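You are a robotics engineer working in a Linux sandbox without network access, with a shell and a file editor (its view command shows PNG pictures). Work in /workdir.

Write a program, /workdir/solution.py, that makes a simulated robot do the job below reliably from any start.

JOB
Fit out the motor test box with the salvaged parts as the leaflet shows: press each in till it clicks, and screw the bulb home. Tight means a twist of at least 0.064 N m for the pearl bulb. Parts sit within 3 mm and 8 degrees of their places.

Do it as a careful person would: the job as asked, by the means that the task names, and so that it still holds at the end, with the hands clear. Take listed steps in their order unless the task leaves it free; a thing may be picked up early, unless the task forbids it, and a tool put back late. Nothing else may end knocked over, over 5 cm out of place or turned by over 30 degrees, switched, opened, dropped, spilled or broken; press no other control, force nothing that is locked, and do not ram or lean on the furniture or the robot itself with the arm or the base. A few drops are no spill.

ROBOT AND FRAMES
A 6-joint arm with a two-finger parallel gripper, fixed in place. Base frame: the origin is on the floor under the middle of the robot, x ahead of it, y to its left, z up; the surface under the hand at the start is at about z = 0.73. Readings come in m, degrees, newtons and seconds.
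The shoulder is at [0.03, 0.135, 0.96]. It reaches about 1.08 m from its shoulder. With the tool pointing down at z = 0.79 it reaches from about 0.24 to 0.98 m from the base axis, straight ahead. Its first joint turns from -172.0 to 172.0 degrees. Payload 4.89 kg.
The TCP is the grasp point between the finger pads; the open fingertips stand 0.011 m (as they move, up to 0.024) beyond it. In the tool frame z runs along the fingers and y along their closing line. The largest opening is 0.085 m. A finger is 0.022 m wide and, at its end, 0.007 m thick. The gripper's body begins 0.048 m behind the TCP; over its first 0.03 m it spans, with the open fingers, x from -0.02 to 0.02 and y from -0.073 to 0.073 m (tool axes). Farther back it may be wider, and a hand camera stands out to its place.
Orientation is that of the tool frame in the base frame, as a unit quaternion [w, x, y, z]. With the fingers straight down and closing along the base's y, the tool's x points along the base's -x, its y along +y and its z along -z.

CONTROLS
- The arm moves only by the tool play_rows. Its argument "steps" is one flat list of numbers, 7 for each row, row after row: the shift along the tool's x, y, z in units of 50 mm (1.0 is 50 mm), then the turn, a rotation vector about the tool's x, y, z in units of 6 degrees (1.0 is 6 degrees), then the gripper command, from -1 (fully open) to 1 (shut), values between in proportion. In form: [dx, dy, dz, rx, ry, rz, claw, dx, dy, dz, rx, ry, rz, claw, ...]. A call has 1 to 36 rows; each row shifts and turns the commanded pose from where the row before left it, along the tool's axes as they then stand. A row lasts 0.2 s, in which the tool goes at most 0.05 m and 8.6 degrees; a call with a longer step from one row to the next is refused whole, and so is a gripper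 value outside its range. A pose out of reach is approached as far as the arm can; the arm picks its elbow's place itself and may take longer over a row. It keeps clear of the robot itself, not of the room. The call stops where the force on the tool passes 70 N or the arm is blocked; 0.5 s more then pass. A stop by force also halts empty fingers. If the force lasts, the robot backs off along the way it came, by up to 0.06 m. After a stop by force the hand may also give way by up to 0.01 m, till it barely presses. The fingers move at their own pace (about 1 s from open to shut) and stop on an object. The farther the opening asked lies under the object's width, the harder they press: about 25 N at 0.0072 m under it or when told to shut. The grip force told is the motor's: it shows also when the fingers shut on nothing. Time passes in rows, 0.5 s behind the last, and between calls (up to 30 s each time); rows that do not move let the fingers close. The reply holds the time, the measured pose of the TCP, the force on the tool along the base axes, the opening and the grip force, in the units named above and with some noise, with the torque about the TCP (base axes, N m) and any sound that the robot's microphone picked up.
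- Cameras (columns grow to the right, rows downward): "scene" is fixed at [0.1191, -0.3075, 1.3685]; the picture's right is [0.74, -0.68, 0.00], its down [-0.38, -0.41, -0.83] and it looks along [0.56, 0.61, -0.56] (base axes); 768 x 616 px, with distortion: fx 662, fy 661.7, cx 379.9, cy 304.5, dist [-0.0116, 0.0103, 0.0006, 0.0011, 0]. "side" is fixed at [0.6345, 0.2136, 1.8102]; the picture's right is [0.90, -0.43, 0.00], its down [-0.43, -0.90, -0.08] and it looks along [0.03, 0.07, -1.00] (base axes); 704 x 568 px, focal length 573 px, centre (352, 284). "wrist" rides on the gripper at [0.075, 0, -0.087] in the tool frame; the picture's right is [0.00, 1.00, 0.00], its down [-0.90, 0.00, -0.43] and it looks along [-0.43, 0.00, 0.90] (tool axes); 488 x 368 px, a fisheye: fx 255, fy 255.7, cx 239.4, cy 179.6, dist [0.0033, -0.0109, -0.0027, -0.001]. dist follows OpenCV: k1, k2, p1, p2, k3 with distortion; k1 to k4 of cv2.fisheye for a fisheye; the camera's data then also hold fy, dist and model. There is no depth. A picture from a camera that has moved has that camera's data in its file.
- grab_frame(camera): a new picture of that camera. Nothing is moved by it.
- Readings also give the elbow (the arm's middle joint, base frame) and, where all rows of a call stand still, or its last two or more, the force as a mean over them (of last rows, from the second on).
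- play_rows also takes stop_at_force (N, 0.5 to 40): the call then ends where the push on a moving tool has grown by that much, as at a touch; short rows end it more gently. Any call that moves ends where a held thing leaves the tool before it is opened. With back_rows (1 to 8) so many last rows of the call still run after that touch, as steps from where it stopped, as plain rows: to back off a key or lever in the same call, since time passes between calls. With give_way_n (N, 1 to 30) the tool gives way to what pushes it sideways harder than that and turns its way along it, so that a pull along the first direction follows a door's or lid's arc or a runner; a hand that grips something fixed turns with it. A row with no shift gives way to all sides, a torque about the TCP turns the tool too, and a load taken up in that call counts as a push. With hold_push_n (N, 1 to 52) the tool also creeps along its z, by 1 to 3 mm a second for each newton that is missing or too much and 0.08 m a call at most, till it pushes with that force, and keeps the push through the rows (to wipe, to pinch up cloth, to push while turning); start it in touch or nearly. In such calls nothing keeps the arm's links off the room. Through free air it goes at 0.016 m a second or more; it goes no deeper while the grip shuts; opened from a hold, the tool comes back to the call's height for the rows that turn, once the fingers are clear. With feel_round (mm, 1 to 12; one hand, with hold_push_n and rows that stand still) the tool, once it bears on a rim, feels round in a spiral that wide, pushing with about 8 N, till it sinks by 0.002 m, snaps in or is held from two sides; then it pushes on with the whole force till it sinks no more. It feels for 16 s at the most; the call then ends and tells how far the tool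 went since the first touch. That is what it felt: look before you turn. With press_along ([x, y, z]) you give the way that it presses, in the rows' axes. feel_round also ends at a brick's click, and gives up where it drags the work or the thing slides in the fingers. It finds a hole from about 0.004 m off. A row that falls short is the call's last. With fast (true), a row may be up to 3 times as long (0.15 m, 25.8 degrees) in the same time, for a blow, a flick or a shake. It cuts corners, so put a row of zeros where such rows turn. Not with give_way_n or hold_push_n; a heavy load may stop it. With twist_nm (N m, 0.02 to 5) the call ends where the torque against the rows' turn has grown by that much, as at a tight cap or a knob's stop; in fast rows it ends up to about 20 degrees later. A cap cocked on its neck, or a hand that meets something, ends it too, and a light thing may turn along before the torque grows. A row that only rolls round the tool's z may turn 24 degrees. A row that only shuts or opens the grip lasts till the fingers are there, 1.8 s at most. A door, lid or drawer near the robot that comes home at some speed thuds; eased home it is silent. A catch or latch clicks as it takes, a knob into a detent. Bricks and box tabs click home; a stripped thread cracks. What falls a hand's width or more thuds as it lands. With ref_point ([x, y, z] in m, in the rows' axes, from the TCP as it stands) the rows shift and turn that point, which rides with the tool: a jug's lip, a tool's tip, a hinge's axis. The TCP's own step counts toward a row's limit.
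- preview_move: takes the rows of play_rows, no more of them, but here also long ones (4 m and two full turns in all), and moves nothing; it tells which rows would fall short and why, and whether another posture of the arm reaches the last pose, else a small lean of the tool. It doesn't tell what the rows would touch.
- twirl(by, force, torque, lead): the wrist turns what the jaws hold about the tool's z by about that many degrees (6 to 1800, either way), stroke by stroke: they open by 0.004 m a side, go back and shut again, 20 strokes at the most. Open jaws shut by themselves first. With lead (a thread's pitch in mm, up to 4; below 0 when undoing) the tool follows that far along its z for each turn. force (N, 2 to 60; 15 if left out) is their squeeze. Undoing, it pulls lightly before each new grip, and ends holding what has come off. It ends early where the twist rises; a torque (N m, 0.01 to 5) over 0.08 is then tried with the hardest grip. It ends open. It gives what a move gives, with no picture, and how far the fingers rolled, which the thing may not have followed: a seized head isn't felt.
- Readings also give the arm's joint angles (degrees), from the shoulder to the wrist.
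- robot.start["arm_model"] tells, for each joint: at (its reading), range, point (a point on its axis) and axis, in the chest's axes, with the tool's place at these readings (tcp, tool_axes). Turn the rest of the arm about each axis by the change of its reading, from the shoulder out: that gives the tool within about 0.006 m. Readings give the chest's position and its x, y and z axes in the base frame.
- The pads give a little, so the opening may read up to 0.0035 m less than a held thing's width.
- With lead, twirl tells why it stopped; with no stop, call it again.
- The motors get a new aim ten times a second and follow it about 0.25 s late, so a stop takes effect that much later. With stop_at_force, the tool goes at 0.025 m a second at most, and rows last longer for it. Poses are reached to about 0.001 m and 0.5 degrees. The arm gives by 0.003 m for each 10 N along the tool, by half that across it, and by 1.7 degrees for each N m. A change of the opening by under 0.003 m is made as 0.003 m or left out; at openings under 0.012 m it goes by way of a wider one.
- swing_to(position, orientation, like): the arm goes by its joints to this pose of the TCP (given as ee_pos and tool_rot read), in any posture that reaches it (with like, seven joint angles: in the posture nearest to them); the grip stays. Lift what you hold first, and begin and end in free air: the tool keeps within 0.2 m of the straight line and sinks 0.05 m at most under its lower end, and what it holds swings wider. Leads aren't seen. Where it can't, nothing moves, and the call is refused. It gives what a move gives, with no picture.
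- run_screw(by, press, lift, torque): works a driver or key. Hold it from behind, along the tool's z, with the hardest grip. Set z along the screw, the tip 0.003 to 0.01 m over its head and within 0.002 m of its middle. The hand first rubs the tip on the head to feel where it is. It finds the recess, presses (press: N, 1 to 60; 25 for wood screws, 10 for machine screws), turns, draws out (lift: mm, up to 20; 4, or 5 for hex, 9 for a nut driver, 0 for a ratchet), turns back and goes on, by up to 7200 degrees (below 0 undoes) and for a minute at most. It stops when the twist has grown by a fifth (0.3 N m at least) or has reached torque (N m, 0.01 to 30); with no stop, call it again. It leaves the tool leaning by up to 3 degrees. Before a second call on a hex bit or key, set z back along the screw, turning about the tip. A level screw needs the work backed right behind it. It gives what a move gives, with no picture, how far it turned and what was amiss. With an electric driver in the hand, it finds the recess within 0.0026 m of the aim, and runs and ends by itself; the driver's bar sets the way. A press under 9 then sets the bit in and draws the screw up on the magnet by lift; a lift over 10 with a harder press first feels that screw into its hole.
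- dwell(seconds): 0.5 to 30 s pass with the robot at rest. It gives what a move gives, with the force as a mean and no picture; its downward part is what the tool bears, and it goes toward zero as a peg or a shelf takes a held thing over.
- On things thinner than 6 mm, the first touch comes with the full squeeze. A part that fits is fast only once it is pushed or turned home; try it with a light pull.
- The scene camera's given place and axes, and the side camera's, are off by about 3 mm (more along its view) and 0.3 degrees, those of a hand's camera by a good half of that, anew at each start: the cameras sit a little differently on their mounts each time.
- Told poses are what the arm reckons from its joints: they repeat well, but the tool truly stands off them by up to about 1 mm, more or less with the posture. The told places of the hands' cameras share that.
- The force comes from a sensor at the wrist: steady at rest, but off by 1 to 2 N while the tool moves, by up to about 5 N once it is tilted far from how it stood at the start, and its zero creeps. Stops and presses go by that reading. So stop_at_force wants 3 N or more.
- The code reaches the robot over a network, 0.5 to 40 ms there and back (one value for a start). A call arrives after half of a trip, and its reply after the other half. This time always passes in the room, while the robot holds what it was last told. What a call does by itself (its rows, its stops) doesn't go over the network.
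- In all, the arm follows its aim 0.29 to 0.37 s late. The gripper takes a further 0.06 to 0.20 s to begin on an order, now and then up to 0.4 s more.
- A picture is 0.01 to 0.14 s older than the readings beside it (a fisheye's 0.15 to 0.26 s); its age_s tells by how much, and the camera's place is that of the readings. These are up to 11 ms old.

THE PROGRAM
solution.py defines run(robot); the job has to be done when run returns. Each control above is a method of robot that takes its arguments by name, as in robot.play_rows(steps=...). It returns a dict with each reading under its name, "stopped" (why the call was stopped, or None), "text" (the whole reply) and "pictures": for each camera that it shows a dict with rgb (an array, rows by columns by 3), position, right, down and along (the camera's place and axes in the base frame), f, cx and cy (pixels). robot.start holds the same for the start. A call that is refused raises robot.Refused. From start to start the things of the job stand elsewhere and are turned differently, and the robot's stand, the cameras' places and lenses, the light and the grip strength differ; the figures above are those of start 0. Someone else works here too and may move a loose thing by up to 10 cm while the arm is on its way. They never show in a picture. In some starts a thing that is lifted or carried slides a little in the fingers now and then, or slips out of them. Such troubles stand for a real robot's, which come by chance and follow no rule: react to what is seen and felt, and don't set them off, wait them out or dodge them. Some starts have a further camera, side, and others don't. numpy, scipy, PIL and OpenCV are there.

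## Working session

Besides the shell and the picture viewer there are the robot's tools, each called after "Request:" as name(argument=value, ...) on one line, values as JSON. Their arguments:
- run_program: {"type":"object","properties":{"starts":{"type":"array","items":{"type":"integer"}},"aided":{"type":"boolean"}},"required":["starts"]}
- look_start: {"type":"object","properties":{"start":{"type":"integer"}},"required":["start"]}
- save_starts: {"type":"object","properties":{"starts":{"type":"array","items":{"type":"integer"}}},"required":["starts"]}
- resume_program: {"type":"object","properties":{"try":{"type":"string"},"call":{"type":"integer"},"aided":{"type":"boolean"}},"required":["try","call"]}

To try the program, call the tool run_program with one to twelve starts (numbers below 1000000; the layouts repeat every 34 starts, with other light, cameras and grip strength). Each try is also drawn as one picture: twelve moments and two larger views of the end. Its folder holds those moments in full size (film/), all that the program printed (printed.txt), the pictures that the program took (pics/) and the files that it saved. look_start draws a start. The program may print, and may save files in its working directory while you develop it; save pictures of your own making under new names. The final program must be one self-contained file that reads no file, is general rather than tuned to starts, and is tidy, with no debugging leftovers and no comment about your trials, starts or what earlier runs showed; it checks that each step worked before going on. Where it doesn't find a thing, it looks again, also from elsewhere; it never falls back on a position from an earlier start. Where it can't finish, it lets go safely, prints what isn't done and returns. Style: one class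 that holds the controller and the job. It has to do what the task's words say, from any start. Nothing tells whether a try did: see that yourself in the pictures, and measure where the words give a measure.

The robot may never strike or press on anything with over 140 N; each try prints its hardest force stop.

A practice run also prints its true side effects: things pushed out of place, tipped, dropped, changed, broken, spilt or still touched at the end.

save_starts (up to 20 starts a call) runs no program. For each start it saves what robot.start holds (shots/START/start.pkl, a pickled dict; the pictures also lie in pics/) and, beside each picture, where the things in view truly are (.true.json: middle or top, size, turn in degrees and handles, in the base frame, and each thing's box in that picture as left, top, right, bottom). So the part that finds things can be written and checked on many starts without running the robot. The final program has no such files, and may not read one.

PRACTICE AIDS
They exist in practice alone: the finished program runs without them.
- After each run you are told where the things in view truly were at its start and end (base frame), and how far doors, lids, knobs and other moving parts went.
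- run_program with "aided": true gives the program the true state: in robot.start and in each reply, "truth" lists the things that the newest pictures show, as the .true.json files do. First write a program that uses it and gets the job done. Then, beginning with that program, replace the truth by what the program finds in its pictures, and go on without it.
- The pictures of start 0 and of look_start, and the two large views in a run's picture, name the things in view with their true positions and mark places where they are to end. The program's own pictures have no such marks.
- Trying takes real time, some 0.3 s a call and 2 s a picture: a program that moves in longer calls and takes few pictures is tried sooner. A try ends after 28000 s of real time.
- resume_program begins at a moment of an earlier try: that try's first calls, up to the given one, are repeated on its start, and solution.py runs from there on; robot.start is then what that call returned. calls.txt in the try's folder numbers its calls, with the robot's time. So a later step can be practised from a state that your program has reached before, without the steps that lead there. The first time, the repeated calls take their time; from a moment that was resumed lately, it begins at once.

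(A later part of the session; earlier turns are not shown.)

```bash
cd /workdir && cat src/00* 2>/dev/null; cat src/10_geometry.py src/20_things.py
```

```text
"""Fit out the motor test box: plug in the salvaged parts in the leaflet's order, screw in the bulb.

Poses are 4 x 4 matrices and lengths are metres; the tables of dimensions are in millimetres.
"""
from collections import namedtuple
from functools import lru_cache
from itertools import product
from types import SimpleNamespace

import cv2
import numpy as np
from scipy.ndimage import uniform_filter
from scipy.optimize import least_squares
from scipy.spatial.transform import Rotation

MM = 0.001
UP = np.array([0.0, 0.0, 1.0])


# ---------------------------------------------------------------- poses and solids

Solid = namedtuple("Solid", "pose half form colour rounding", defaults=("dark", 0.0))


def frame(at=(0, 0, 0), turn=(0, 0, 0)):
    """Pose, or stack of poses, from places and rotation vectors in degrees."""
    at, turn = np.broadcast_arrays(np.asarray(at, float), np.asarray(turn, float))
    pose = np.zeros(at.shape[:-1] + (4, 4))
    pose[..., :3, :3] = Rotation.from_rotvec(np.radians(turn)).as_matrix()
    pose[..., :3, 3] = at
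    pose[..., 3, 3] = 1
    return pose


def about(axis, degrees):
    """Turn, or stack of turns, about the axis "x", "y" or "z"."""
    return frame(turn=np.multiply.outer(degrees, np.eye(3)["xyz".index(axis)]))


def turn_of(pose):
    return Rotation.from_matrix(pose[..., :3, :3]).as_rotvec(degrees=True)


def angle_between(first, second):
    trace = (first[..., :3, :3] * second[..., :3, :3]).sum((-1, -2))
    return np.degrees(np.arccos(np.clip((trace - 1) / 2, -1, 1)))


def inverse(pose):
    return np.linalg.inv(pose)


def shifted(pose, by):
    """The pose moved along the axes of the base."""
    return frame(by) @ pose


def carry(pose, points):
    """Points given in a frame, or in each of a stack of frames, in the frame's parent."""
    return points @ np.swapaxes(pose[..., :3, :3], -1, -2) + pose[..., None, :3, 3]


def length(vectors):
    return np.sqrt(np.einsum("...i,...i", vectors, vectors))


def unit(vectors):
    return vectors / np.maximum(length(vectors), 1e-12)[..., None]


def lattice(*axes):
    """All combinations of the given values, one to a row."""
    return np.stack(np.meshgrid(*axes, indexing="ij"), -1).reshape(-1, len(axes))


def block(x, y, deep, wide, foot, top, form="box", colour="dark", rounding=0.0):
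    """Upright box, rod or ball from millimetres."""
    return Solid(frame(np.array([x, y, (foot + top) / 2]) * MM),
                 np.array([deep, wide, top - foot]) * MM / 2, form, colour, rounding * MM)


def placed(pose, solids):
    return [solid._replace(pose=pose @ solid.pose) for solid in solids]


def distance(solid, points):
    """Signed distance of points from a solid."""
    local = np.abs((points - solid.pose[:3, 3]) @ solid.pose[:3, :3])
    if solid.form == "ball":
        return length(local) - solid.half[0]
    if solid.form == "rod":
        local[..., 0], local[..., 1] = np.hypot(local[..., 0], local[..., 1]), 0
    local -= solid.half
    deepest = np.maximum(np.maximum(local[..., 0], local[..., 1]), local[..., 2])
    return length(np.maximum(local, 0)) + np.minimum(deepest, 0)


def gaps(points, solids, limit=0.03):
    """Distance of each point from the nearest solid, cut off at the limit."""
    flat = points.reshape(-1, 3)
    x, y, z = np.ascontiguousarray(flat.T)
    least = np.full(len(flat), float(limit))
    low, high = flat.min(0, initial=np.inf), flat.max(0, initial=-np.inf)
    for solid in solids:
        reach = np.abs(solid.pose[:3, :3]) @ solid.half + limit
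        start, end = solid.pose[:3, 3] - reach, solid.pose[:3, 3] + reach
        if (start < high).all() and (end > low).all():
            near = np.flatnonzero((z < end[2]) & (y > start[1]) & (y < end[1])
                                  & (x > start[0]) & (x < end[0]))
            least[near] = np.minimum(least[near], distance(solid, flat[near]))
    return least.reshape(points.shape[:-1])


def ray_depth(solid, origin, rays):
    """How far unit rays go until they meet a solid; infinite where they miss it."""
    start = (origin - solid.pose[:3, 3]) @ solid.pose[:3, :3]
    way = solid.pose[:3, :3].T @ rays.T + 1e-12
    curved = {"box": 0, "rod": 2, "ball": 3}[solid.form]
    enter, leave = np.zeros(len(rays)), np.full(len(rays), np.inf)
    if curved:
        a, b = (way[:curved] ** 2).sum(0), start[:curved] @ way[:curved]
        root = np.sqrt(np.maximum(b * b - a * (start[:curved] @ start[:curved] - solid.half[0] ** 2), 0))
        enter, leave = np.maximum((-b - root) / a, 0), (-b + root) / a
    for axis in range(curved, 3):
        middle, span = -start[axis] / way[axis], solid.half[axis] / np.abs(way[axis])
        enter, leave = np.maximum(enter, middle - span), np.minimum(leave, middle + span)
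    return np.where(enter < leave, enter, np.inf)


def cast(solids, origin, rays):
    """Depth and index of the first solid along each unit ray."""
    flat = rays.reshape(-1, 3)
    depth, index = np.full(len(flat), np.inf), np.full(len(flat), -1)
    for number, solid in enumerate(solids):
        offset = solid.pose[:3, 3] - origin
        tangent = offset @ offset - solid.half @ solid.half
        near = np.flatnonzero(flat @ offset > (np.sqrt(tangent) if tangent > 0 else -np.inf))
        if len(near):
            found = ray_depth(solid, origin, flat[near])
            closer = found < depth[near]
            depth[near[closer]], index[near[closer]] = found[closer], number
    return depth.reshape(rays.shape[:-1]), index.reshape(rays.shape[:-1])


def skin(solid, spacing):
    """Points spread over the surface of a solid."""
    counts = np.maximum(np.ceil(2 * solid.half / spacing - 1e-6), 1 if solid.form == "box" else 2)
    points = lattice(*[np.linspace(-1, 1, int(count) + 1) for count in counts])
    points = points[np.abs(points).max(1) > 0.999]
    curved = {"box": 0, "rod": 2, "ball": 3}[solid.form]
    if curved:
        points[:, :curved] = unit(points[:, :curved]) * np.abs(points[:, :curved]).max(1)[:, None]
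    return carry(solid.pose, points * solid.half)


# ---------------------------------------------------------------- arm and hand

SHOULDER = np.array([0.06, 0.0, 0.96])
UPPER_ARM, FOREARM, WRIST_ASIDE, WRIST_AHEAD, TOOL_LENGTH = 0.425, 0.392, 0.134, 0.1, 0.242
JOINT_RANGE = np.radians([(-165, 165), (-90, 105), (16, 150), (-60, 235), (22, 158), (-168, 168)])
FULL_OPENING = 0.085
PAD_WIDTH, PAD_LENGTH = 0.022, 0.0375
DOWN = about("y", 180)
CAMERA_MOUNT = frame((0.075, 0, -0.087)) @ about("y", -25.55) @ about("z", 90)


def arm_joints(tool):
    """Joint angles, elbow up, for a tool pose or a stack of them."""
    along = tool[..., :3, 2]
    wrist = tool[..., :3, 3] - TOOL_LENGTH * along - SHOULDER
    radius = np.maximum(length(wrist[..., :2]), WRIST_ASIDE)
    pan = np.arctan2(wrist[..., 1], wrist[..., 0]) - np.arcsin(WRIST_ASIDE / radius)
    out = np.stack([np.cos(pan), np.sin(pan), 0 * pan], -1)
    aside = np.cross(UP, out)
    link = unit(np.cross(along, aside))
    end = wrist - WRIST_AHEAD * link
    ahead, height = (end * out).sum(-1), end[..., 2]
    bend = np.arccos(np.clip((ahead ** 2 + height ** 2 - UPPER_ARM ** 2 - FOREARM ** 2)
                             / (2 * UPPER_ARM * FOREARM), -1, 1))
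    lift = np.arctan2(ahead, height) - np.arctan2(FOREARM * np.sin(bend), UPPER_ARM + FOREARM * np.cos(bend))
    pitch = lift + bend + np.arctan2(link[..., 2], (link * out).sum(-1))
    swing = np.arccos(np.clip((along * aside).sum(-1), -1, 1))
    roll = np.arctan2((link * tool[..., :3, 1]).sum(-1), -(link * tool[..., :3, 0]).sum(-1))
    return np.stack([pan, lift, bend, pitch, swing, roll], -1)


def arm_pose(joints):
    """Tool poses, and the middles of balls that enclose forearm and wrist, for rows of joint angles."""
    pan, lift, bend, pitch, swing, roll = joints.T[..., None]
    out = np.hstack([np.cos(pan), np.sin(pan), 0 * pan])
    aside = np.cross(UP, out)
    elbow = SHOULDER + UPPER_ARM * (np.sin(lift) * out + np.cos(lift) * UP)
    end = elbow + FOREARM * (np.sin(lift + bend) * out + np.cos(lift + bend) * UP)
    link = np.cos(pitch - lift - bend) * out + np.sin(pitch - lift - bend) * UP
    wrist = end + WRIST_ASIDE * aside + WRIST_AHEAD * link
    along = np.cos(swing) * aside + np.sin(swing) * np.cross(aside, link)
    across = np.cross(along, link)
    tool = frame(wrist + TOOL_LENGTH * along)
    tool[:, :3, :3] = np.stack([-np.cos(roll) * link - np.sin(roll) * across,
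                                np.sin(roll) * link - np.cos(roll) * across, along], -1)
    balls = ([end + share * (elbow - end) for share in (0.15, 0.3, 0.45, 0.6, 0.8, 1)]
             + [end + step * aside for step in (-0.025, 0.01, 0.05, 0.09)]
             + [wrist - step * link for step in (0.125, 0.09, 0.045)]
             + [wrist + step * along for step in (-0.025, 0.01, 0.05, 0.09)])
    return tool, np.stack(balls, 1)


def reachable(tool):
    joints = arm_joints(tool)
    return ((joints > JOINT_RANGE[:, 0]) & (joints < JOINT_RANGE[:, 1])).all(-1)


def tip_reach(opening):
    """How far the fingertips stand beyond the TCP; they swing on links."""
    return np.sqrt(0.0575 ** 2 - (opening / 2 - 0.0057) ** 2) - 0.033


@lru_cache(maxsize=None)
def hand_solids(opening_mm):
    """The gripper in the tool frame: the two pads, their backs, the links, the body, the camera."""
    def link(start, end, deep, thick):
        (y0, z0), (y1, z1) = start, end
        pose = frame(np.array([0, y0 + y1, z0 + z1]) * MM / 2, (np.degrees(np.arctan2(y0 - y1, z1 - z0)), 0, 0))
        return Solid(pose, np.array([deep, thick, np.hypot(y1 - y0, z1 - z0) + thick]) * MM / 2, "box")

    face, tip = opening_mm / 2, tip_reach(opening_mm * MM) / MM
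    crank = 0.68 - 0.8 * opening_mm / 85
    inner, outer = (face + 7.5, tip - 44.5), (face + 25.5, tip - 51)
    knee = (30.6 + 31.7 * np.cos(crank), -83.5 + 31.7 * np.sin(crank))
    finger = [block(0, face + 3.75, 22, 7.5, tip - 37.5, tip),
              block(0, face + 10, 15, 7, tip - 40, tip - 17),
              link(inner, outer, 28, 13), link((13.2, -77.5), inner, 39, 12),
              link(knee, outer, 28, 12), link((30.6, -83.5), knee, 28, 16)]
    pairs = [solid for pair in zip(finger, placed(about("z", 180), finger)) for solid in pair]
    return pairs + [block(0, 0, 60, 76, -92, -60), block(0, 0, 82, 82, -150, -85, "rod"),
                    block(-45, 0, 24, 36, -135, -88), block(55, 0, 40, 22, -130, -98),
                    *placed(CAMERA_MOUNT, [block(0, 0, 44, 28, -26, -1)])]


@lru_cache(maxsize=None)
def hand_points(opening_mm):
    """Surface points of the fingers, and of the rest of the hand."""
    solids = hand_solids(opening_mm)
    return (np.vstack([skin(solid, 0.0076) for solid in solids[:4]]),
            np.vstack([skin(solid, 0.02) for solid in solids[4:]]))


# ---------------------------------------------------------------- the things of the job
# The rig's frame lies on the table under the middle of the box, x towards the leaflet. A part's frame
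# lies between the tips of its pins and has the rig's axes when the part sits in its socket.

TABLE_HEIGHT = 0.73
PIN_LENGTH = 0.012
SOCKET_TOP, LAMP_SOCKET_TOP, HOLDER_TOP = 61, 75, 26

# kind, x, y, width
SOCKETS = [("jumper link", -68, 94, 34), ("jumper link", -68, -88, 34),
           ("fuse", -5, 10, 44), ("fuse", -5, 66, 44), ("fuse", -5, 122, 44),
           ("blue relay", -5, -122, 30), ("black relay", -5, -55, 36), ("pilot light", 62, -122, 28),
           ("yellow capacitor", 62, -55, 30), ("grey capacitor", 62, 20, 38)]
LAMP_SOCKET = (62, 105)

# kind, x, y, depth, width, turn of a part that stands in it
HOLDERS = [("jumper link", -100, -215, 26, 34, 0), ("jumper link", -10, 290, 34, 26, 90),
           ("fuse", -10, -215, 45, 26, 0), ("fuse", 80, -290, 45, 26, 0), ("fuse", -100, 290, 45, 26, 0),
           ("blue relay", -10, -290, 26, 26, 90), ("black relay", -10, 215, 29, 28, 0),
           ("pilot light", -100, 215, 26, 27, 0), ("yellow capacitor", 80, -215, 26, 26, 90),
           ("grey capacitor", 80, 290, 26, 26, 0), ("bulb", 80, 215, 38, 38, 0)]

LEAFLET_WIDTH, LEAFLET_HEIGHT, LEAFLET_LEAN = 420, 300, 28

SOCKET_SOLIDS = ([block(x, y, wide, wide, 30, SOCKET_TOP, "box", "pale") for _, x, y, wide in SOCKETS]
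                 + [block(*LAMP_SOCKET, 37, 37, 30, LAMP_SOCKET_TOP, "rod", "pale"),
                    block(*LAMP_SOCKET, 45, 45, 30, 55, "rod", "pale")])
HOLDER_SOLIDS = [block(x, y, deep, wide, 0, HOLDER_TOP + 4 * (kind == "bulb"), "box", "wood")
                 for kind, x, y, deep, wide, _ in HOLDERS]
GROUND_SOLIDS = [block(0, 0, 1600, 3000, -100, 0, "box", "table"),
                 block(480, 0, 200, 3000, -100, 1500, "box", "table"),
                 block(-10, 0, 290, 650, -20, 12, "box", "wood"),
                 block(0, 0, 200, 320, 0, 47)]
# The leaning sheet and its foot, from the middle of the sheet's lower edge.
LEAFLET_SOLIDS = [*placed(about("y", LEAFLET_LEAN), [block(10, 0, 20, LEAFLET_WIDTH, 0, LEAFLET_HEIGHT, "box", "pale")]),
                  block(98, 0, 190, LEAFLET_WIDTH, -10, 3, "box", "pale")]


def kind_of_part(body, pins, marks=(), label=None):
    """A kind of part: the solids of its body, of its pins and of the marks on it, and a relay's label."""
    volumes = [solid.half.prod() for solid in body]
    return SimpleNamespace(body=body, pins=pins, marks=list(marks), label=label, bulk=body + pins,
                           colour=body[0].colour, round=body[0].form != "box", screws=body[0].form == "ball",
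                           middle=np.average([solid.pose[:3, 3] for solid in body], 0, volumes),
                           points=np.vstack([skin(solid, 0.007) for solid in body + pins]))


def blade(x, y, deep, wide):
    return block(x, y, deep, wide, 0, 12, "box", "brass")


def pin(y, thick):
    return block(0, y, thick, thick, 0, 14, "rod", "brass", 1.4)


KINDS = {
    "jumper link": kind_of_part([block(0, 0, 13, 32, 12, 36, "box", "red", 3.1)], [pin(-9.5, 3), pin(9.5, 3)]),
    "fuse": kind_of_part([block(0, 0, 44, 20, 12, 23.5, "box", "pale", 2),
                          block(0, 0, 36, 15, 22.5, 40.7, "box", "pale", 3.1)],
                         [blade(-13, 0, 8, 1), blade(13, 0, 8, 1)]),
    "blue relay": kind_of_part([block(0, 0, 25, 23, 12, 38, "box", "blue", 1.6)],
                               [blade(-4, -5, 6, 1), blade(-4, 5, 6, 1), blade(6.2, 0, 1, 6)], label=("10", 0.008)),
    "black relay": kind_of_part([block(0, 0, 29, 29, 12, 40, "box", "dark", 1.7)],
                                [blade(1, -8, 6.3, 1), blade(1, 8, 6.3, 1), blade(-5.7, 0, 6.3, 1),
                                 blade(8.3, 0, 1, 6.3)], label=("30", 0.0107)),
    "pilot light": kind_of_part([block(0, 0, 24, 24, 12, 30, "rod", "green", 1.3),
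                                 block(0, 0, 19, 19, 20, 46.3, "rod", "green", 9.5)], [pin(-6.2, 3.7), pin(6.2, 3.7)]),
    "yellow capacitor": kind_of_part([block(0, 0, 26, 26, 12, 56, "rod", "yellow", 2)],
                                     [blade(0, -4.6, 6.2, 1), blade(0, 4.6, 6.2, 1)],
                                     [block(0, 0, 26.2, 26.2, 38.8, 43.8, "rod")]),
    "grey capacitor": kind_of_part([block(0, 0, 34, 34, 12, 68, "rod", "pale", 2)],
                                   [blade(0, -7, 6.2, 1), blade(0, 7, 6.2, 1)],
                                   [block(0, 0, 34.2, 34.2, 46, 52.2, "rod")]),
    "bulb": kind_of_part([block(0, 0, 45, 45, 27.5, 72.5, "ball", "pale", 22.5),
                          block(0, 0, 26.5, 26.5, 19, 40, "rod", "pale", 3)],
                         [block(0, 0, 25.6, 25.6, 0, 22, "rod", "table", 3)]),
}
```

```bash
cd /workdir && cat src/30_camera.py src/50_paths.py src/70_control.py
```

```text
# ---------------------------------------------------------------- cameras

Lens = namedtuple("Lens", "focal centre dist fisheye size")


def lens_of(picture):
    return Lens((picture["f"], picture.get("fy", picture["f"])), (picture["cx"], picture["cy"]),
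                tuple(picture.get("dist", (0,) * 5)), picture.get("model") == "fisheye",
                picture["rgb"].shape[1::-1])


def fixed_view(picture):
    """A picture of a camera that stands in the room."""
    pose = frame(picture["position"])
    pose[:3, :3] = np.column_stack([picture["right"], picture["down"], picture["along"]])
    return SimpleNamespace(rgb=picture["rgb"], lens=lens_of(picture), pose=pose,
                           clear=np.ones(picture["rgb"].shape[:2], np.float32))


def fisheye_radius(lens, angle):
    return angle * np.polyval([*lens.dist[3::-1], 1], angle * angle)


def project(lens, pose, points):
    """Pixels at which a camera sees points."""
    x, y, z = np.moveaxis((points - pose[:3, 3]) @ pose[:3, :3], -1, 0)
    if lens.fisheye:
        radius = np.hypot(x, y) + 1e-12
        scale = fisheye_radius(lens, np.minimum(np.arctan2(radius, z), 1.4)) / radius
        x, y = x * scale, y * scale
    else:
        k1, k2, p1, p2, k3 = lens.dist
        x, y = np.clip([x / np.maximum(z, 1e-6), y / np.maximum(z, 1e-6)], -1.2, 1.2)
        square = x * x + y * y
        scale = np.polyval([k3, k2, k1, 1], square)
        x, y = (x * scale + 2 * p1 * x * y + p2 * (square + 2 * x * x),
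                y * scale + 2 * p2 * x * y + p1 * (square + 2 * y * y))
    return np.stack([x, y], -1) * lens.focal + lens.centre


@lru_cache(maxsize=None)
def fisheye_rays(lens):
    """Unit ray of every pixel, in the camera's frame."""
    spread = (np.stack(np.meshgrid(*map(np.arange, lens.size)), -1) - lens.centre) / lens.focal
    angles = np.linspace(0, 1.4, 500)
    angle = np.interp(length(spread), fisheye_radius(lens, angles), angles)[..., None]
    return np.concatenate([unit(spread) * np.sin(angle), np.cos(angle)], -1)


def sample(image, pixels, method=cv2.INTER_LINEAR):
    """Values of an image at a two-dimensional array of pixels; zero outside it."""
    return cv2.remap(image, pixels.astype(np.float32), None, method)


def blur(image, sigma):
    return cv2.GaussianBlur(image.astype(np.float32), (0, 0), sigma)


def grow(mask, pixels):
    kernel = cv2.getStructuringElement(cv2.MORPH_ELLIPSE, (2 * pixels + 1,) * 2)
    return cv2.dilate(mask.astype(np.uint8), kernel) > 0


def peaks(curves):
    """Place, to a fraction of a step, and height of the highest value in each row."""
    rows, best = np.arange(len(curves)), curves[:, 1:-1].argmax(1) + 1
    before, top, after = curves[rows, best - 1], curves[rows, best], curves[rows, best + 1]
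    return best + np.clip((before - after) / (2 * (before + after) - 4 * top - 1e-9), -1, 1), top


# ---------------------------------------------------------------- finding the box and the leaflet

def search_rig(view, guess, reach, turns, step):
    """Best match of the pattern of pale sockets on the dark case: its quality and the rig's pose."""
    def plane(half_x, half_y):
        xs, ys = (np.arange(-round(half / step), round(half / step) + 1) * step for half in (half_x, half_y))
        return lattice(xs, ys, [(SOCKET_TOP - 1) * MM]).reshape(len(xs), len(ys), 3)

    pattern = blur(gaps(plane(0.095, 0.155), SOCKET_SOLIDS) < 0, 1)
    ground = plane(reach + 0.095, reach + 0.155)
    pale = np.sqrt(blur(view.rgb[..., 2], 0.8))
    best = (-1.0, guess)
    for turned in guess @ about("z", turns):
        top = sample(pale, project(view.lens, inverse(turned) @ view.pose, ground))
        match = cv2.matchTemplate(top, pattern, cv2.TM_CCOEFF_NORMED)
        match[cv2.matchTemplate(top, pattern, cv2.TM_CCOEFF) < 0.2 * pattern.size] = 0
        if match.max() > best[0]:
            cell = np.unravel_index(match.argmax(), match.shape) - (np.array(match.shape) - 1) / 2
            best = (float(match.max()), turned @ frame((*cell * step, 0)))
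    return best


def socket_edges():
    """Points on the upper edges of the sockets, the edges' directions and their outward normals."""
    rows = []
    for (_, x, y, wide), side in product(SOCKETS, about("z", [0, 90, 180, 270])):
        outward, along = side[:3, 0], side[:3, 1]
        for share in np.linspace(-0.38, 0.38, 6):
            point = (x, y, SOCKET_TOP) + outward * (wide / 2 + 0.25) + along * wide * share
            rows.append((point * MM, along, outward))
    return np.swapaxes(rows, 0, 1)


def calibrate(views, rig, mount):
    """Fit the rig's pose and the hand camera's mount to the sockets' edges; also the misfit in pixels."""
    points, along, outward = socket_edges()

    def changed(x):
        return rig @ frame(x[:3] * MM, (0, 0, x[3])), mount @ frame(x[4:7] * MM, x[7:])

    def find_edges(view, x, reach):
        new_rig, new_mount = changed(x)
        camera = inverse(new_rig) @ view.tool @ new_mount
        pixels, ahead, outside = (project(view.lens, camera, points + step * MM) for step in (0, along, outward))
        normal = unit(ahead - pixels)[:, ::-1] * (1, -1)
        normal *= np.sign(((outside - pixels) * normal).sum(1))[:, None]
        steps = np.arange(-reach - 1, reach + 1.01, 0.25)
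        line = pixels[:, None] + steps[:, None] * normal[:, None]
        profile = sample(blur(view.rgb.mean(2), 0.7), line, cv2.INTER_CUBIC)
        place, drop = peaks(profile[:, :-6] - profile[:, 6:])
        seen = (drop > 12) & (sample(view.clear, line).min(1) > 0.99)
        return seen, (pixels + (steps[3] + place[:, None] / 4) * normal)[seen], normal[seen]

    def misfit(x, edges):
        new_rig, new_mount = changed(x)
        errors = [((project(view.lens, inverse(new_rig) @ view.tool @ new_mount, points[seen]) - pixels)
                   * normal).sum(1) for view, (seen, pixels, normal) in zip(views, edges)]
        return np.concatenate(errors + [x[4:7] * 0.3, x[7:] * 2])

    x = np.zeros(10)
    for reach in (6, 4, 2, 2):
        fit = least_squares(misfit, x, loss="soft_l1", f_scale=0.3,
                            args=([find_edges(view, x, reach) for view in views],))
        x = fit.x
    enough = len(fit.fun) > len(points) * len(views) / 3
    return *changed(x), np.median(np.abs(fit.fun)) if enough else np.inf


def search_leaflet(views, guess, reach, step):
    """Pose near the guess at which the sheet's border is palest against its surroundings, and how clearly."""
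    half, height = LEAFLET_WIDTH * MM / 2, LEAFLET_HEIGHT * MM
    border = np.array([(0, y, z, 0, 0, way) for y in np.linspace(-half, half, 16)[1:-1]
                       for z, way in ((0, -1), (height, 1))]
                      + [(0, way * half, z, 0, way, 0) for z in np.linspace(0, height, 14)[1:-1] for way in (-1, 1)])
    band = border[:, 3:] * max(step, 0.002)
    points = carry(about("y", LEAFLET_LEAN), np.vstack([border[:, :3] - band, border[:, :3] + band]))
    x, y, turn = lattice(*[np.arange(-count, count + 1) * step for count in reach]).T
    poses = guess @ frame(np.column_stack([x, y, 0 * x])) @ about("z", np.degrees(turn / half))
    total, count = np.zeros(len(poses)), 0
    for view in views:
        pixels = project(view.lens, view.pose, carry(poses, points))
        inside, outside = np.split(sample(np.log(blur(view.rgb[..., 2], 0.8) + 10), pixels), 2, 1)
        seen = np.minimum(*np.split(sample(view.clear, pixels), 2, 1)) > 0.99
        total, count = total + (np.clip(inside - outside, -0.6, 0.6) * seen).sum(1), count + seen.sum(1)
    best = total.argmax()
    return poses[best], total[best] / max(count[best], 10)


# ---------------------------------------------------------------- paths and viewpoints

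ROW_SHIFT, ROW_TURN = 0.045, 8.0
ARM_RADIUS = 0.058
CORNERS = {form: skin(Solid(frame(), np.ones(3), form), 2) for form in ("box", "rod", "ball")}


def clearance(tools, opening, solids, load=None, limit=0.03):
    """Least gap between the solids and the hand, the arm or the load's points, for each tool pose."""
    fingers, rest = hand_points(round(opening / MM))
    fine = fingers if load is None else np.vstack([fingers, load])
    balls = arm_pose(arm_joints(tools))[1]
    corners = np.vstack([carry(solid.pose, CORNERS[solid.form] * solid.half) for solid in solids])
    return np.min([gaps(carry(tools, fine), solids, limit).min(1),
                   gaps(carry(inverse(tools), corners), hand_solids(round(opening / MM)), limit).min(1),
                   gaps(carry(tools, rest), solids, limit + 0.002).min(1) - 0.002,
                   gaps(balls, solids, limit + ARM_RADIUS).min(1) - ARM_RADIUS], 0)


def straight(start, goal, shift=ROW_SHIFT):
    """Evenly spaced poses on the straight line to the goal."""
    way, turn = goal[:3, 3] - start[:3, 3], turn_of(inverse(start) @ goal)
    count = int(max(length(way) / shift, length(turn) / ROW_TURN)) + 1
    shares = np.arange(1, count + 1)[:, None] / count
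    return frame(shares * way) @ start @ frame(turn=shares * turn)


def by_joints(start, goal, pace=1.0):
    """Poses to the goal with all joints turning evenly, spaced by a share of the longest row."""
    first, last = arm_joints(start), arm_joints(goal)
    shares = np.linspace(0, 1, 41)
    dense = arm_pose(first + shares[:, None] * (last - first))[0]
    rows = np.maximum(length(np.diff(dense[:, :3, 3], axis=0)) / ROW_SHIFT,
                      angle_between(dense[:-1], dense[1:]) / ROW_TURN)
    progress = np.r_[0, np.cumsum(rows + 1e-9)] / pace
    shares = np.interp(np.linspace(0, progress[-1], int(progress[-1]) + 2)[1:], progress, shares)
    return arm_pose(first + shares[:, None] * (last - first))[0]


def travel_time(start, goals):
    turns = np.degrees(np.abs(arm_joints(goals)[..., 5] - arm_joints(start)[..., 5]))
    return 0.2 * np.maximum(length(goals[..., :3, 3] - start[..., :3, 3]) / ROW_SHIFT,
                            np.maximum(angle_between(start, goals), turns - 30) / ROW_TURN)


def raised(tool, height, inward=0.0):
    """The pose lifted to a height and drawn towards the robot, as far as the reach demands."""
    tool = shifted(tool, UP * max(height - tool[2, 3], 0))
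    home = unit((SHOULDER - tool[:3, 3]) * (1, 1, 0))
    choices = shifted(tool, np.outer(inward + np.arange(0, 0.2, 0.005), home))
    return choices[(arm_joints(choices)[:, 2] > np.radians(12)).argmax()]


def route(start, goal, opening, solids, load):
    """Stations of the lowest free way to the goal, or None."""
    needed = min(0.016, clearance(np.array([start, goal]), opening, solids, load).min() - 0.002)
    base = min(start[2, 3], goal[2, 3])
    for inward, rise in product((0, 0.1), (0, 0.03, 0.06, 0.09, 0.12, 0.16, 0.22)):
        stations = [start]
        for pose in (raised(start, base + rise), raised(start, base + rise, inward),
                     raised(goal, base + rise, inward), raised(goal, base + rise), goal):
            if not np.allclose(pose, stations[-1], atol=1e-5):
                stations.append(pose)
        if all(clearance(by_joints(*leg, 0.4), opening, solids, load).min() > needed
               for leg in zip(stations, stations[1:])):
            return stations[1:]
    return None


def viewpoints(target):
    """Tool poses from which the hand camera has the target in the open part of its picture."""
    turns = (about("z", np.arange(0, 360, 22.5))[:, None] @ about("y", [-42, -32, -18, 0, 15]) @ DOWN)
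    rays = unit(np.array([(0, -0.35, 1), (0, 0, 1), (0, 0.25, 1), (0.45, -0.15, 1), (-0.45, -0.15, 1)]))
    spots = carry(CAMERA_MOUNT, np.vstack([rays * far for far in (0.12, 0.15, 0.19, 0.25)]))
    return (frame(target) @ turns.reshape(-1, 1, 4, 4) @ frame(-spots)).reshape(-1, 4, 4)


def share_in_sight(points, eyes, solids):
    """Share of the points that is in sight from each of the eyes."""
    return np.mean([cast(solids, point, unit(eyes - point))[0] > length(eyes - point) for point in points], 0)


# ---------------------------------------------------------------- controller and job

class BoxFitter:
    """Drives the robot and does the job. A step that does not work out raises RuntimeError."""

    def __init__(self, robot):
        self.robot = robot
        self.mount = CAMERA_MOUNT
        self.rig = self.leaflet = self.held = None
        self.parts, self.views, self.hand_masks = [], [], {}
        self.claw = -1.0
        self.sounds = ""
        self.read(robot.start)
        self.aim = self.tool

    # ------------------------------------------------------------ moving

    def read(self, reply):
        self.tool = frame(reply["ee_pos"])
        self.tool[:3, :3] = Rotation.from_quat(np.roll(reply["tool_rot"], -1)).as_matrix()
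        self.opening = reply["opening"]
        self.force = np.array(reply.get("mean force", reply["ft_force"]))
        self.sounds += str(reply.get("heard", ""))
        return reply

    def play(self, poses, **options):
        """Run the tool through the poses, a row for each; returns why it stopped early, or None."""
        for first in range(0, len(poses), 36):
            steps = []
            for pose in poses[first:first + 36]:
                step, self.aim = inverse(self.aim) @ pose, pose
                steps += [*(step[:3, 3] / 0.05).tolist(), *(turn_of(step) / 6).tolist(), self.claw]
            reply = self.read(self.robot.play_rows(steps=steps, **options))
            if reply["stopped"] or "hold_push_n" in options:
                self.aim = self.tool
                return reply["stopped"]
        drift = inverse(self.aim) @ self.tool
        self.aim = self.aim @ frame(0.25 * drift[:3, 3], 0.25 * turn_of(drift))
        return None

    def slide(self, goal, shift=0.02, **options):
        """Move in a straight line."""
        return self.play([*straight(self.aim, goal, shift), goal], **options)

    def travel(self, goal):
        """Move to the goal by a way that keeps clear of everything known."""
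        load = None if self.held is None else carry(self.held.grip, KINDS[self.held.kind].points)
        stations = route(self.aim, goal, self.opening, self.obstacles(self.held), load)
        if stations is None:
            raise RuntimeError("there is no free way")
        poses = [self.aim]
        for station in stations:
            poses += [*by_joints(poses[-1], station), station]
        stopped = self.play(poses[1:] + [goal])
        if stopped or length(self.tool[:3, 3] - goal[:3, 3]) > 0.004 or angle_between(self.tool, goal) > 2:
            self.aim = self.tool
            raise RuntimeError(f"the arm did not arrive ({stopped})")

    def set_opening(self, opening):
        self.claw = float(np.clip(1 - 2 * opening / FULL_OPENING, -1, 1))
        self.play([self.aim])

    def obstacles(self, *apart):
        """All known solids, apart from those of the given parts."""
        solids = placed(self.rig, GROUND_SOLIDS + HOLDER_SOLIDS + SOCKET_SOLIDS) + placed(self.leaflet, LEAFLET_SOLIDS)
        for part in self.parts:
            if part.pose is not None and not any(part is other for other in apart):
                solids += placed(part.pose, KINDS[part.kind].bulk)
        return solids

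    # ------------------------------------------------------------ looking

    def look(self):
        """Take a picture with the hand camera and keep it."""
        picture = self.robot.grab_frame(camera="wrist")["pictures"]["wrist"]
        lens, opening = lens_of(picture), round(self.opening / MM)
        if opening not in self.hand_masks:
            rays = fisheye_rays(lens)
            hand = cast(hand_solids(opening)[:13], self.mount[:3, 3], rays @ self.mount[:3, :3].T)[1]
            hidden = grow(hand >= 0, 2) | grow(hand >= 2, 5) | (rays[..., 2] < np.cos(0.96))
            self.hand_masks[opening] = 1 - hidden.astype(np.float32)
        self.views.append(SimpleNamespace(rgb=picture["rgb"], lens=lens, tool=self.tool,
                                          pose=self.tool @ self.mount, clear=self.hand_masks[opening]))
        return self.views[-1]

    def look_from(self, tool):
        """Look from the nearest free pose above the given one or nearer to the robot."""
        choices = np.array([raised(tool, tool[2, 3] + rise, inward)
                            for inward, rise in product((0, 0.02, 0.05, 0.1), (0, 0.03, 0.06))])
        free = reachable(choices) & (clearance(choices, self.opening, self.obstacles()) > 0.025)
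        if free.any():
            self.travel(choices[free.argmax()])
            self.look()

    def look_at(self, points, screens, earlier):
        """Look at points past the screens, from close by and from another side than the earlier eyes."""
        target = points.mean(0)
        tools = viewpoints(target)
        tools = tools[reachable(tools)]
        eyes = (tools @ self.mount)[:, :3, 3]
        apart = np.ones(len(tools))
        for eye in earlier:
            apart = np.minimum(apart, length(unit(eyes - target) - unit(eye - target)) / 0.85)
        worth = share_in_sight(points, eyes, screens) * (0.1 + apart) * (0.15 / length(eyes - target)) ** 0.6
        order = np.argsort(-worth / (1 + 0.08 * travel_time(self.aim, tools)))
        order = order[worth[order] > 0.05]
        for batch in np.array_split(order, len(order) // 60 + 1):
            free = batch[clearance(tools[batch], self.opening, self.obstacles()) > 0.014] if len(batch) else []
            if len(free):
                self.travel(tools[free[0]])
                return self.look()
        return None

    def find_rig(self):
        """Find box and leaflet from afar, then measure them, and the camera's mount, from close by."""
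        pictures = self.robot.start["pictures"]
        for swing in (0, -25, 50):
            if swing:
                self.slide(about("z", swing) @ self.aim, ROW_SHIFT)
                pictures = {name: self.robot.grab_frame(camera=name)["pictures"][name] for name in pictures}
            views = [fixed_view(picture) for picture in pictures.values()]
            found = [search_rig(view, frame((0.55, 0.15, TABLE_HEIGHT)), 0.7, np.arange(-180, 180, 6), 0.006)
                     for view in views]
            best = np.argmax([quality for quality, _ in found])
            quality, self.rig = search_rig(views[best], found[best][1], 0.02, np.arange(-4, 5), 0.003)
            if quality > 0.65 and self.measure_rig(views):
                return
        raise RuntimeError("the test box was not found")

    def measure_rig(self, far_views):
        self.leaflet, _ = search_leaflet(far_views, self.rig @ frame((0.2, 0, 0)), (7, 25, 5), 0.01)
        self.views = []
        for yaw, lean, y, far in ((0, 0, 0, 0.3), (-80, 22, -0.06, 0.22), (0, -20, 0, 0.22), (80, 22, 0.06, 0.22)):
            spot = carry(CAMERA_MOUNT, np.array([(0, -0.1 * far, far)]))[0]
            self.look_from(self.rig @ frame((-0.01, y, SOCKET_TOP * MM), (0, 0, yaw))
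                           @ about("y", lean) @ DOWN @ frame(-spot))
        if len(self.views) < 3:
            return False
        _, rig = search_rig(self.views[0], self.rig, 0.024, np.arange(-3, 3.1, 0.5), 0.0015)
        rig, mount, misfit = calibrate(self.views, rig, CAMERA_MOUNT)
        if misfit > 0.5:
            return False
        self.rig, self.mount, self.hand_masks = rig, mount, {}
        for view in self.views:
            view.pose = view.tool @ mount
        return True

    def sweep(self):
        """Look down on the whole working area."""
        for x, y in ((0.1, 0.17), (0.1, 0.36), (-0.13, 0.33), (-0.13, 0.11),
                     (-0.13, -0.11), (-0.13, -0.33), (0.1, -0.36), (0.1, -0.17), (0.1, 0)):
            self.look_from(self.rig @ frame((x, y, 0.2)) @ DOWN)
        self.leaflet, _ = search_leaflet(self.views[-13:], self.leaflet, (6, 6, 4), 0.004)
        self.leaflet, _ = search_leaflet(self.views[-13:], self.leaflet, (4, 4, 4), 0.001)
```

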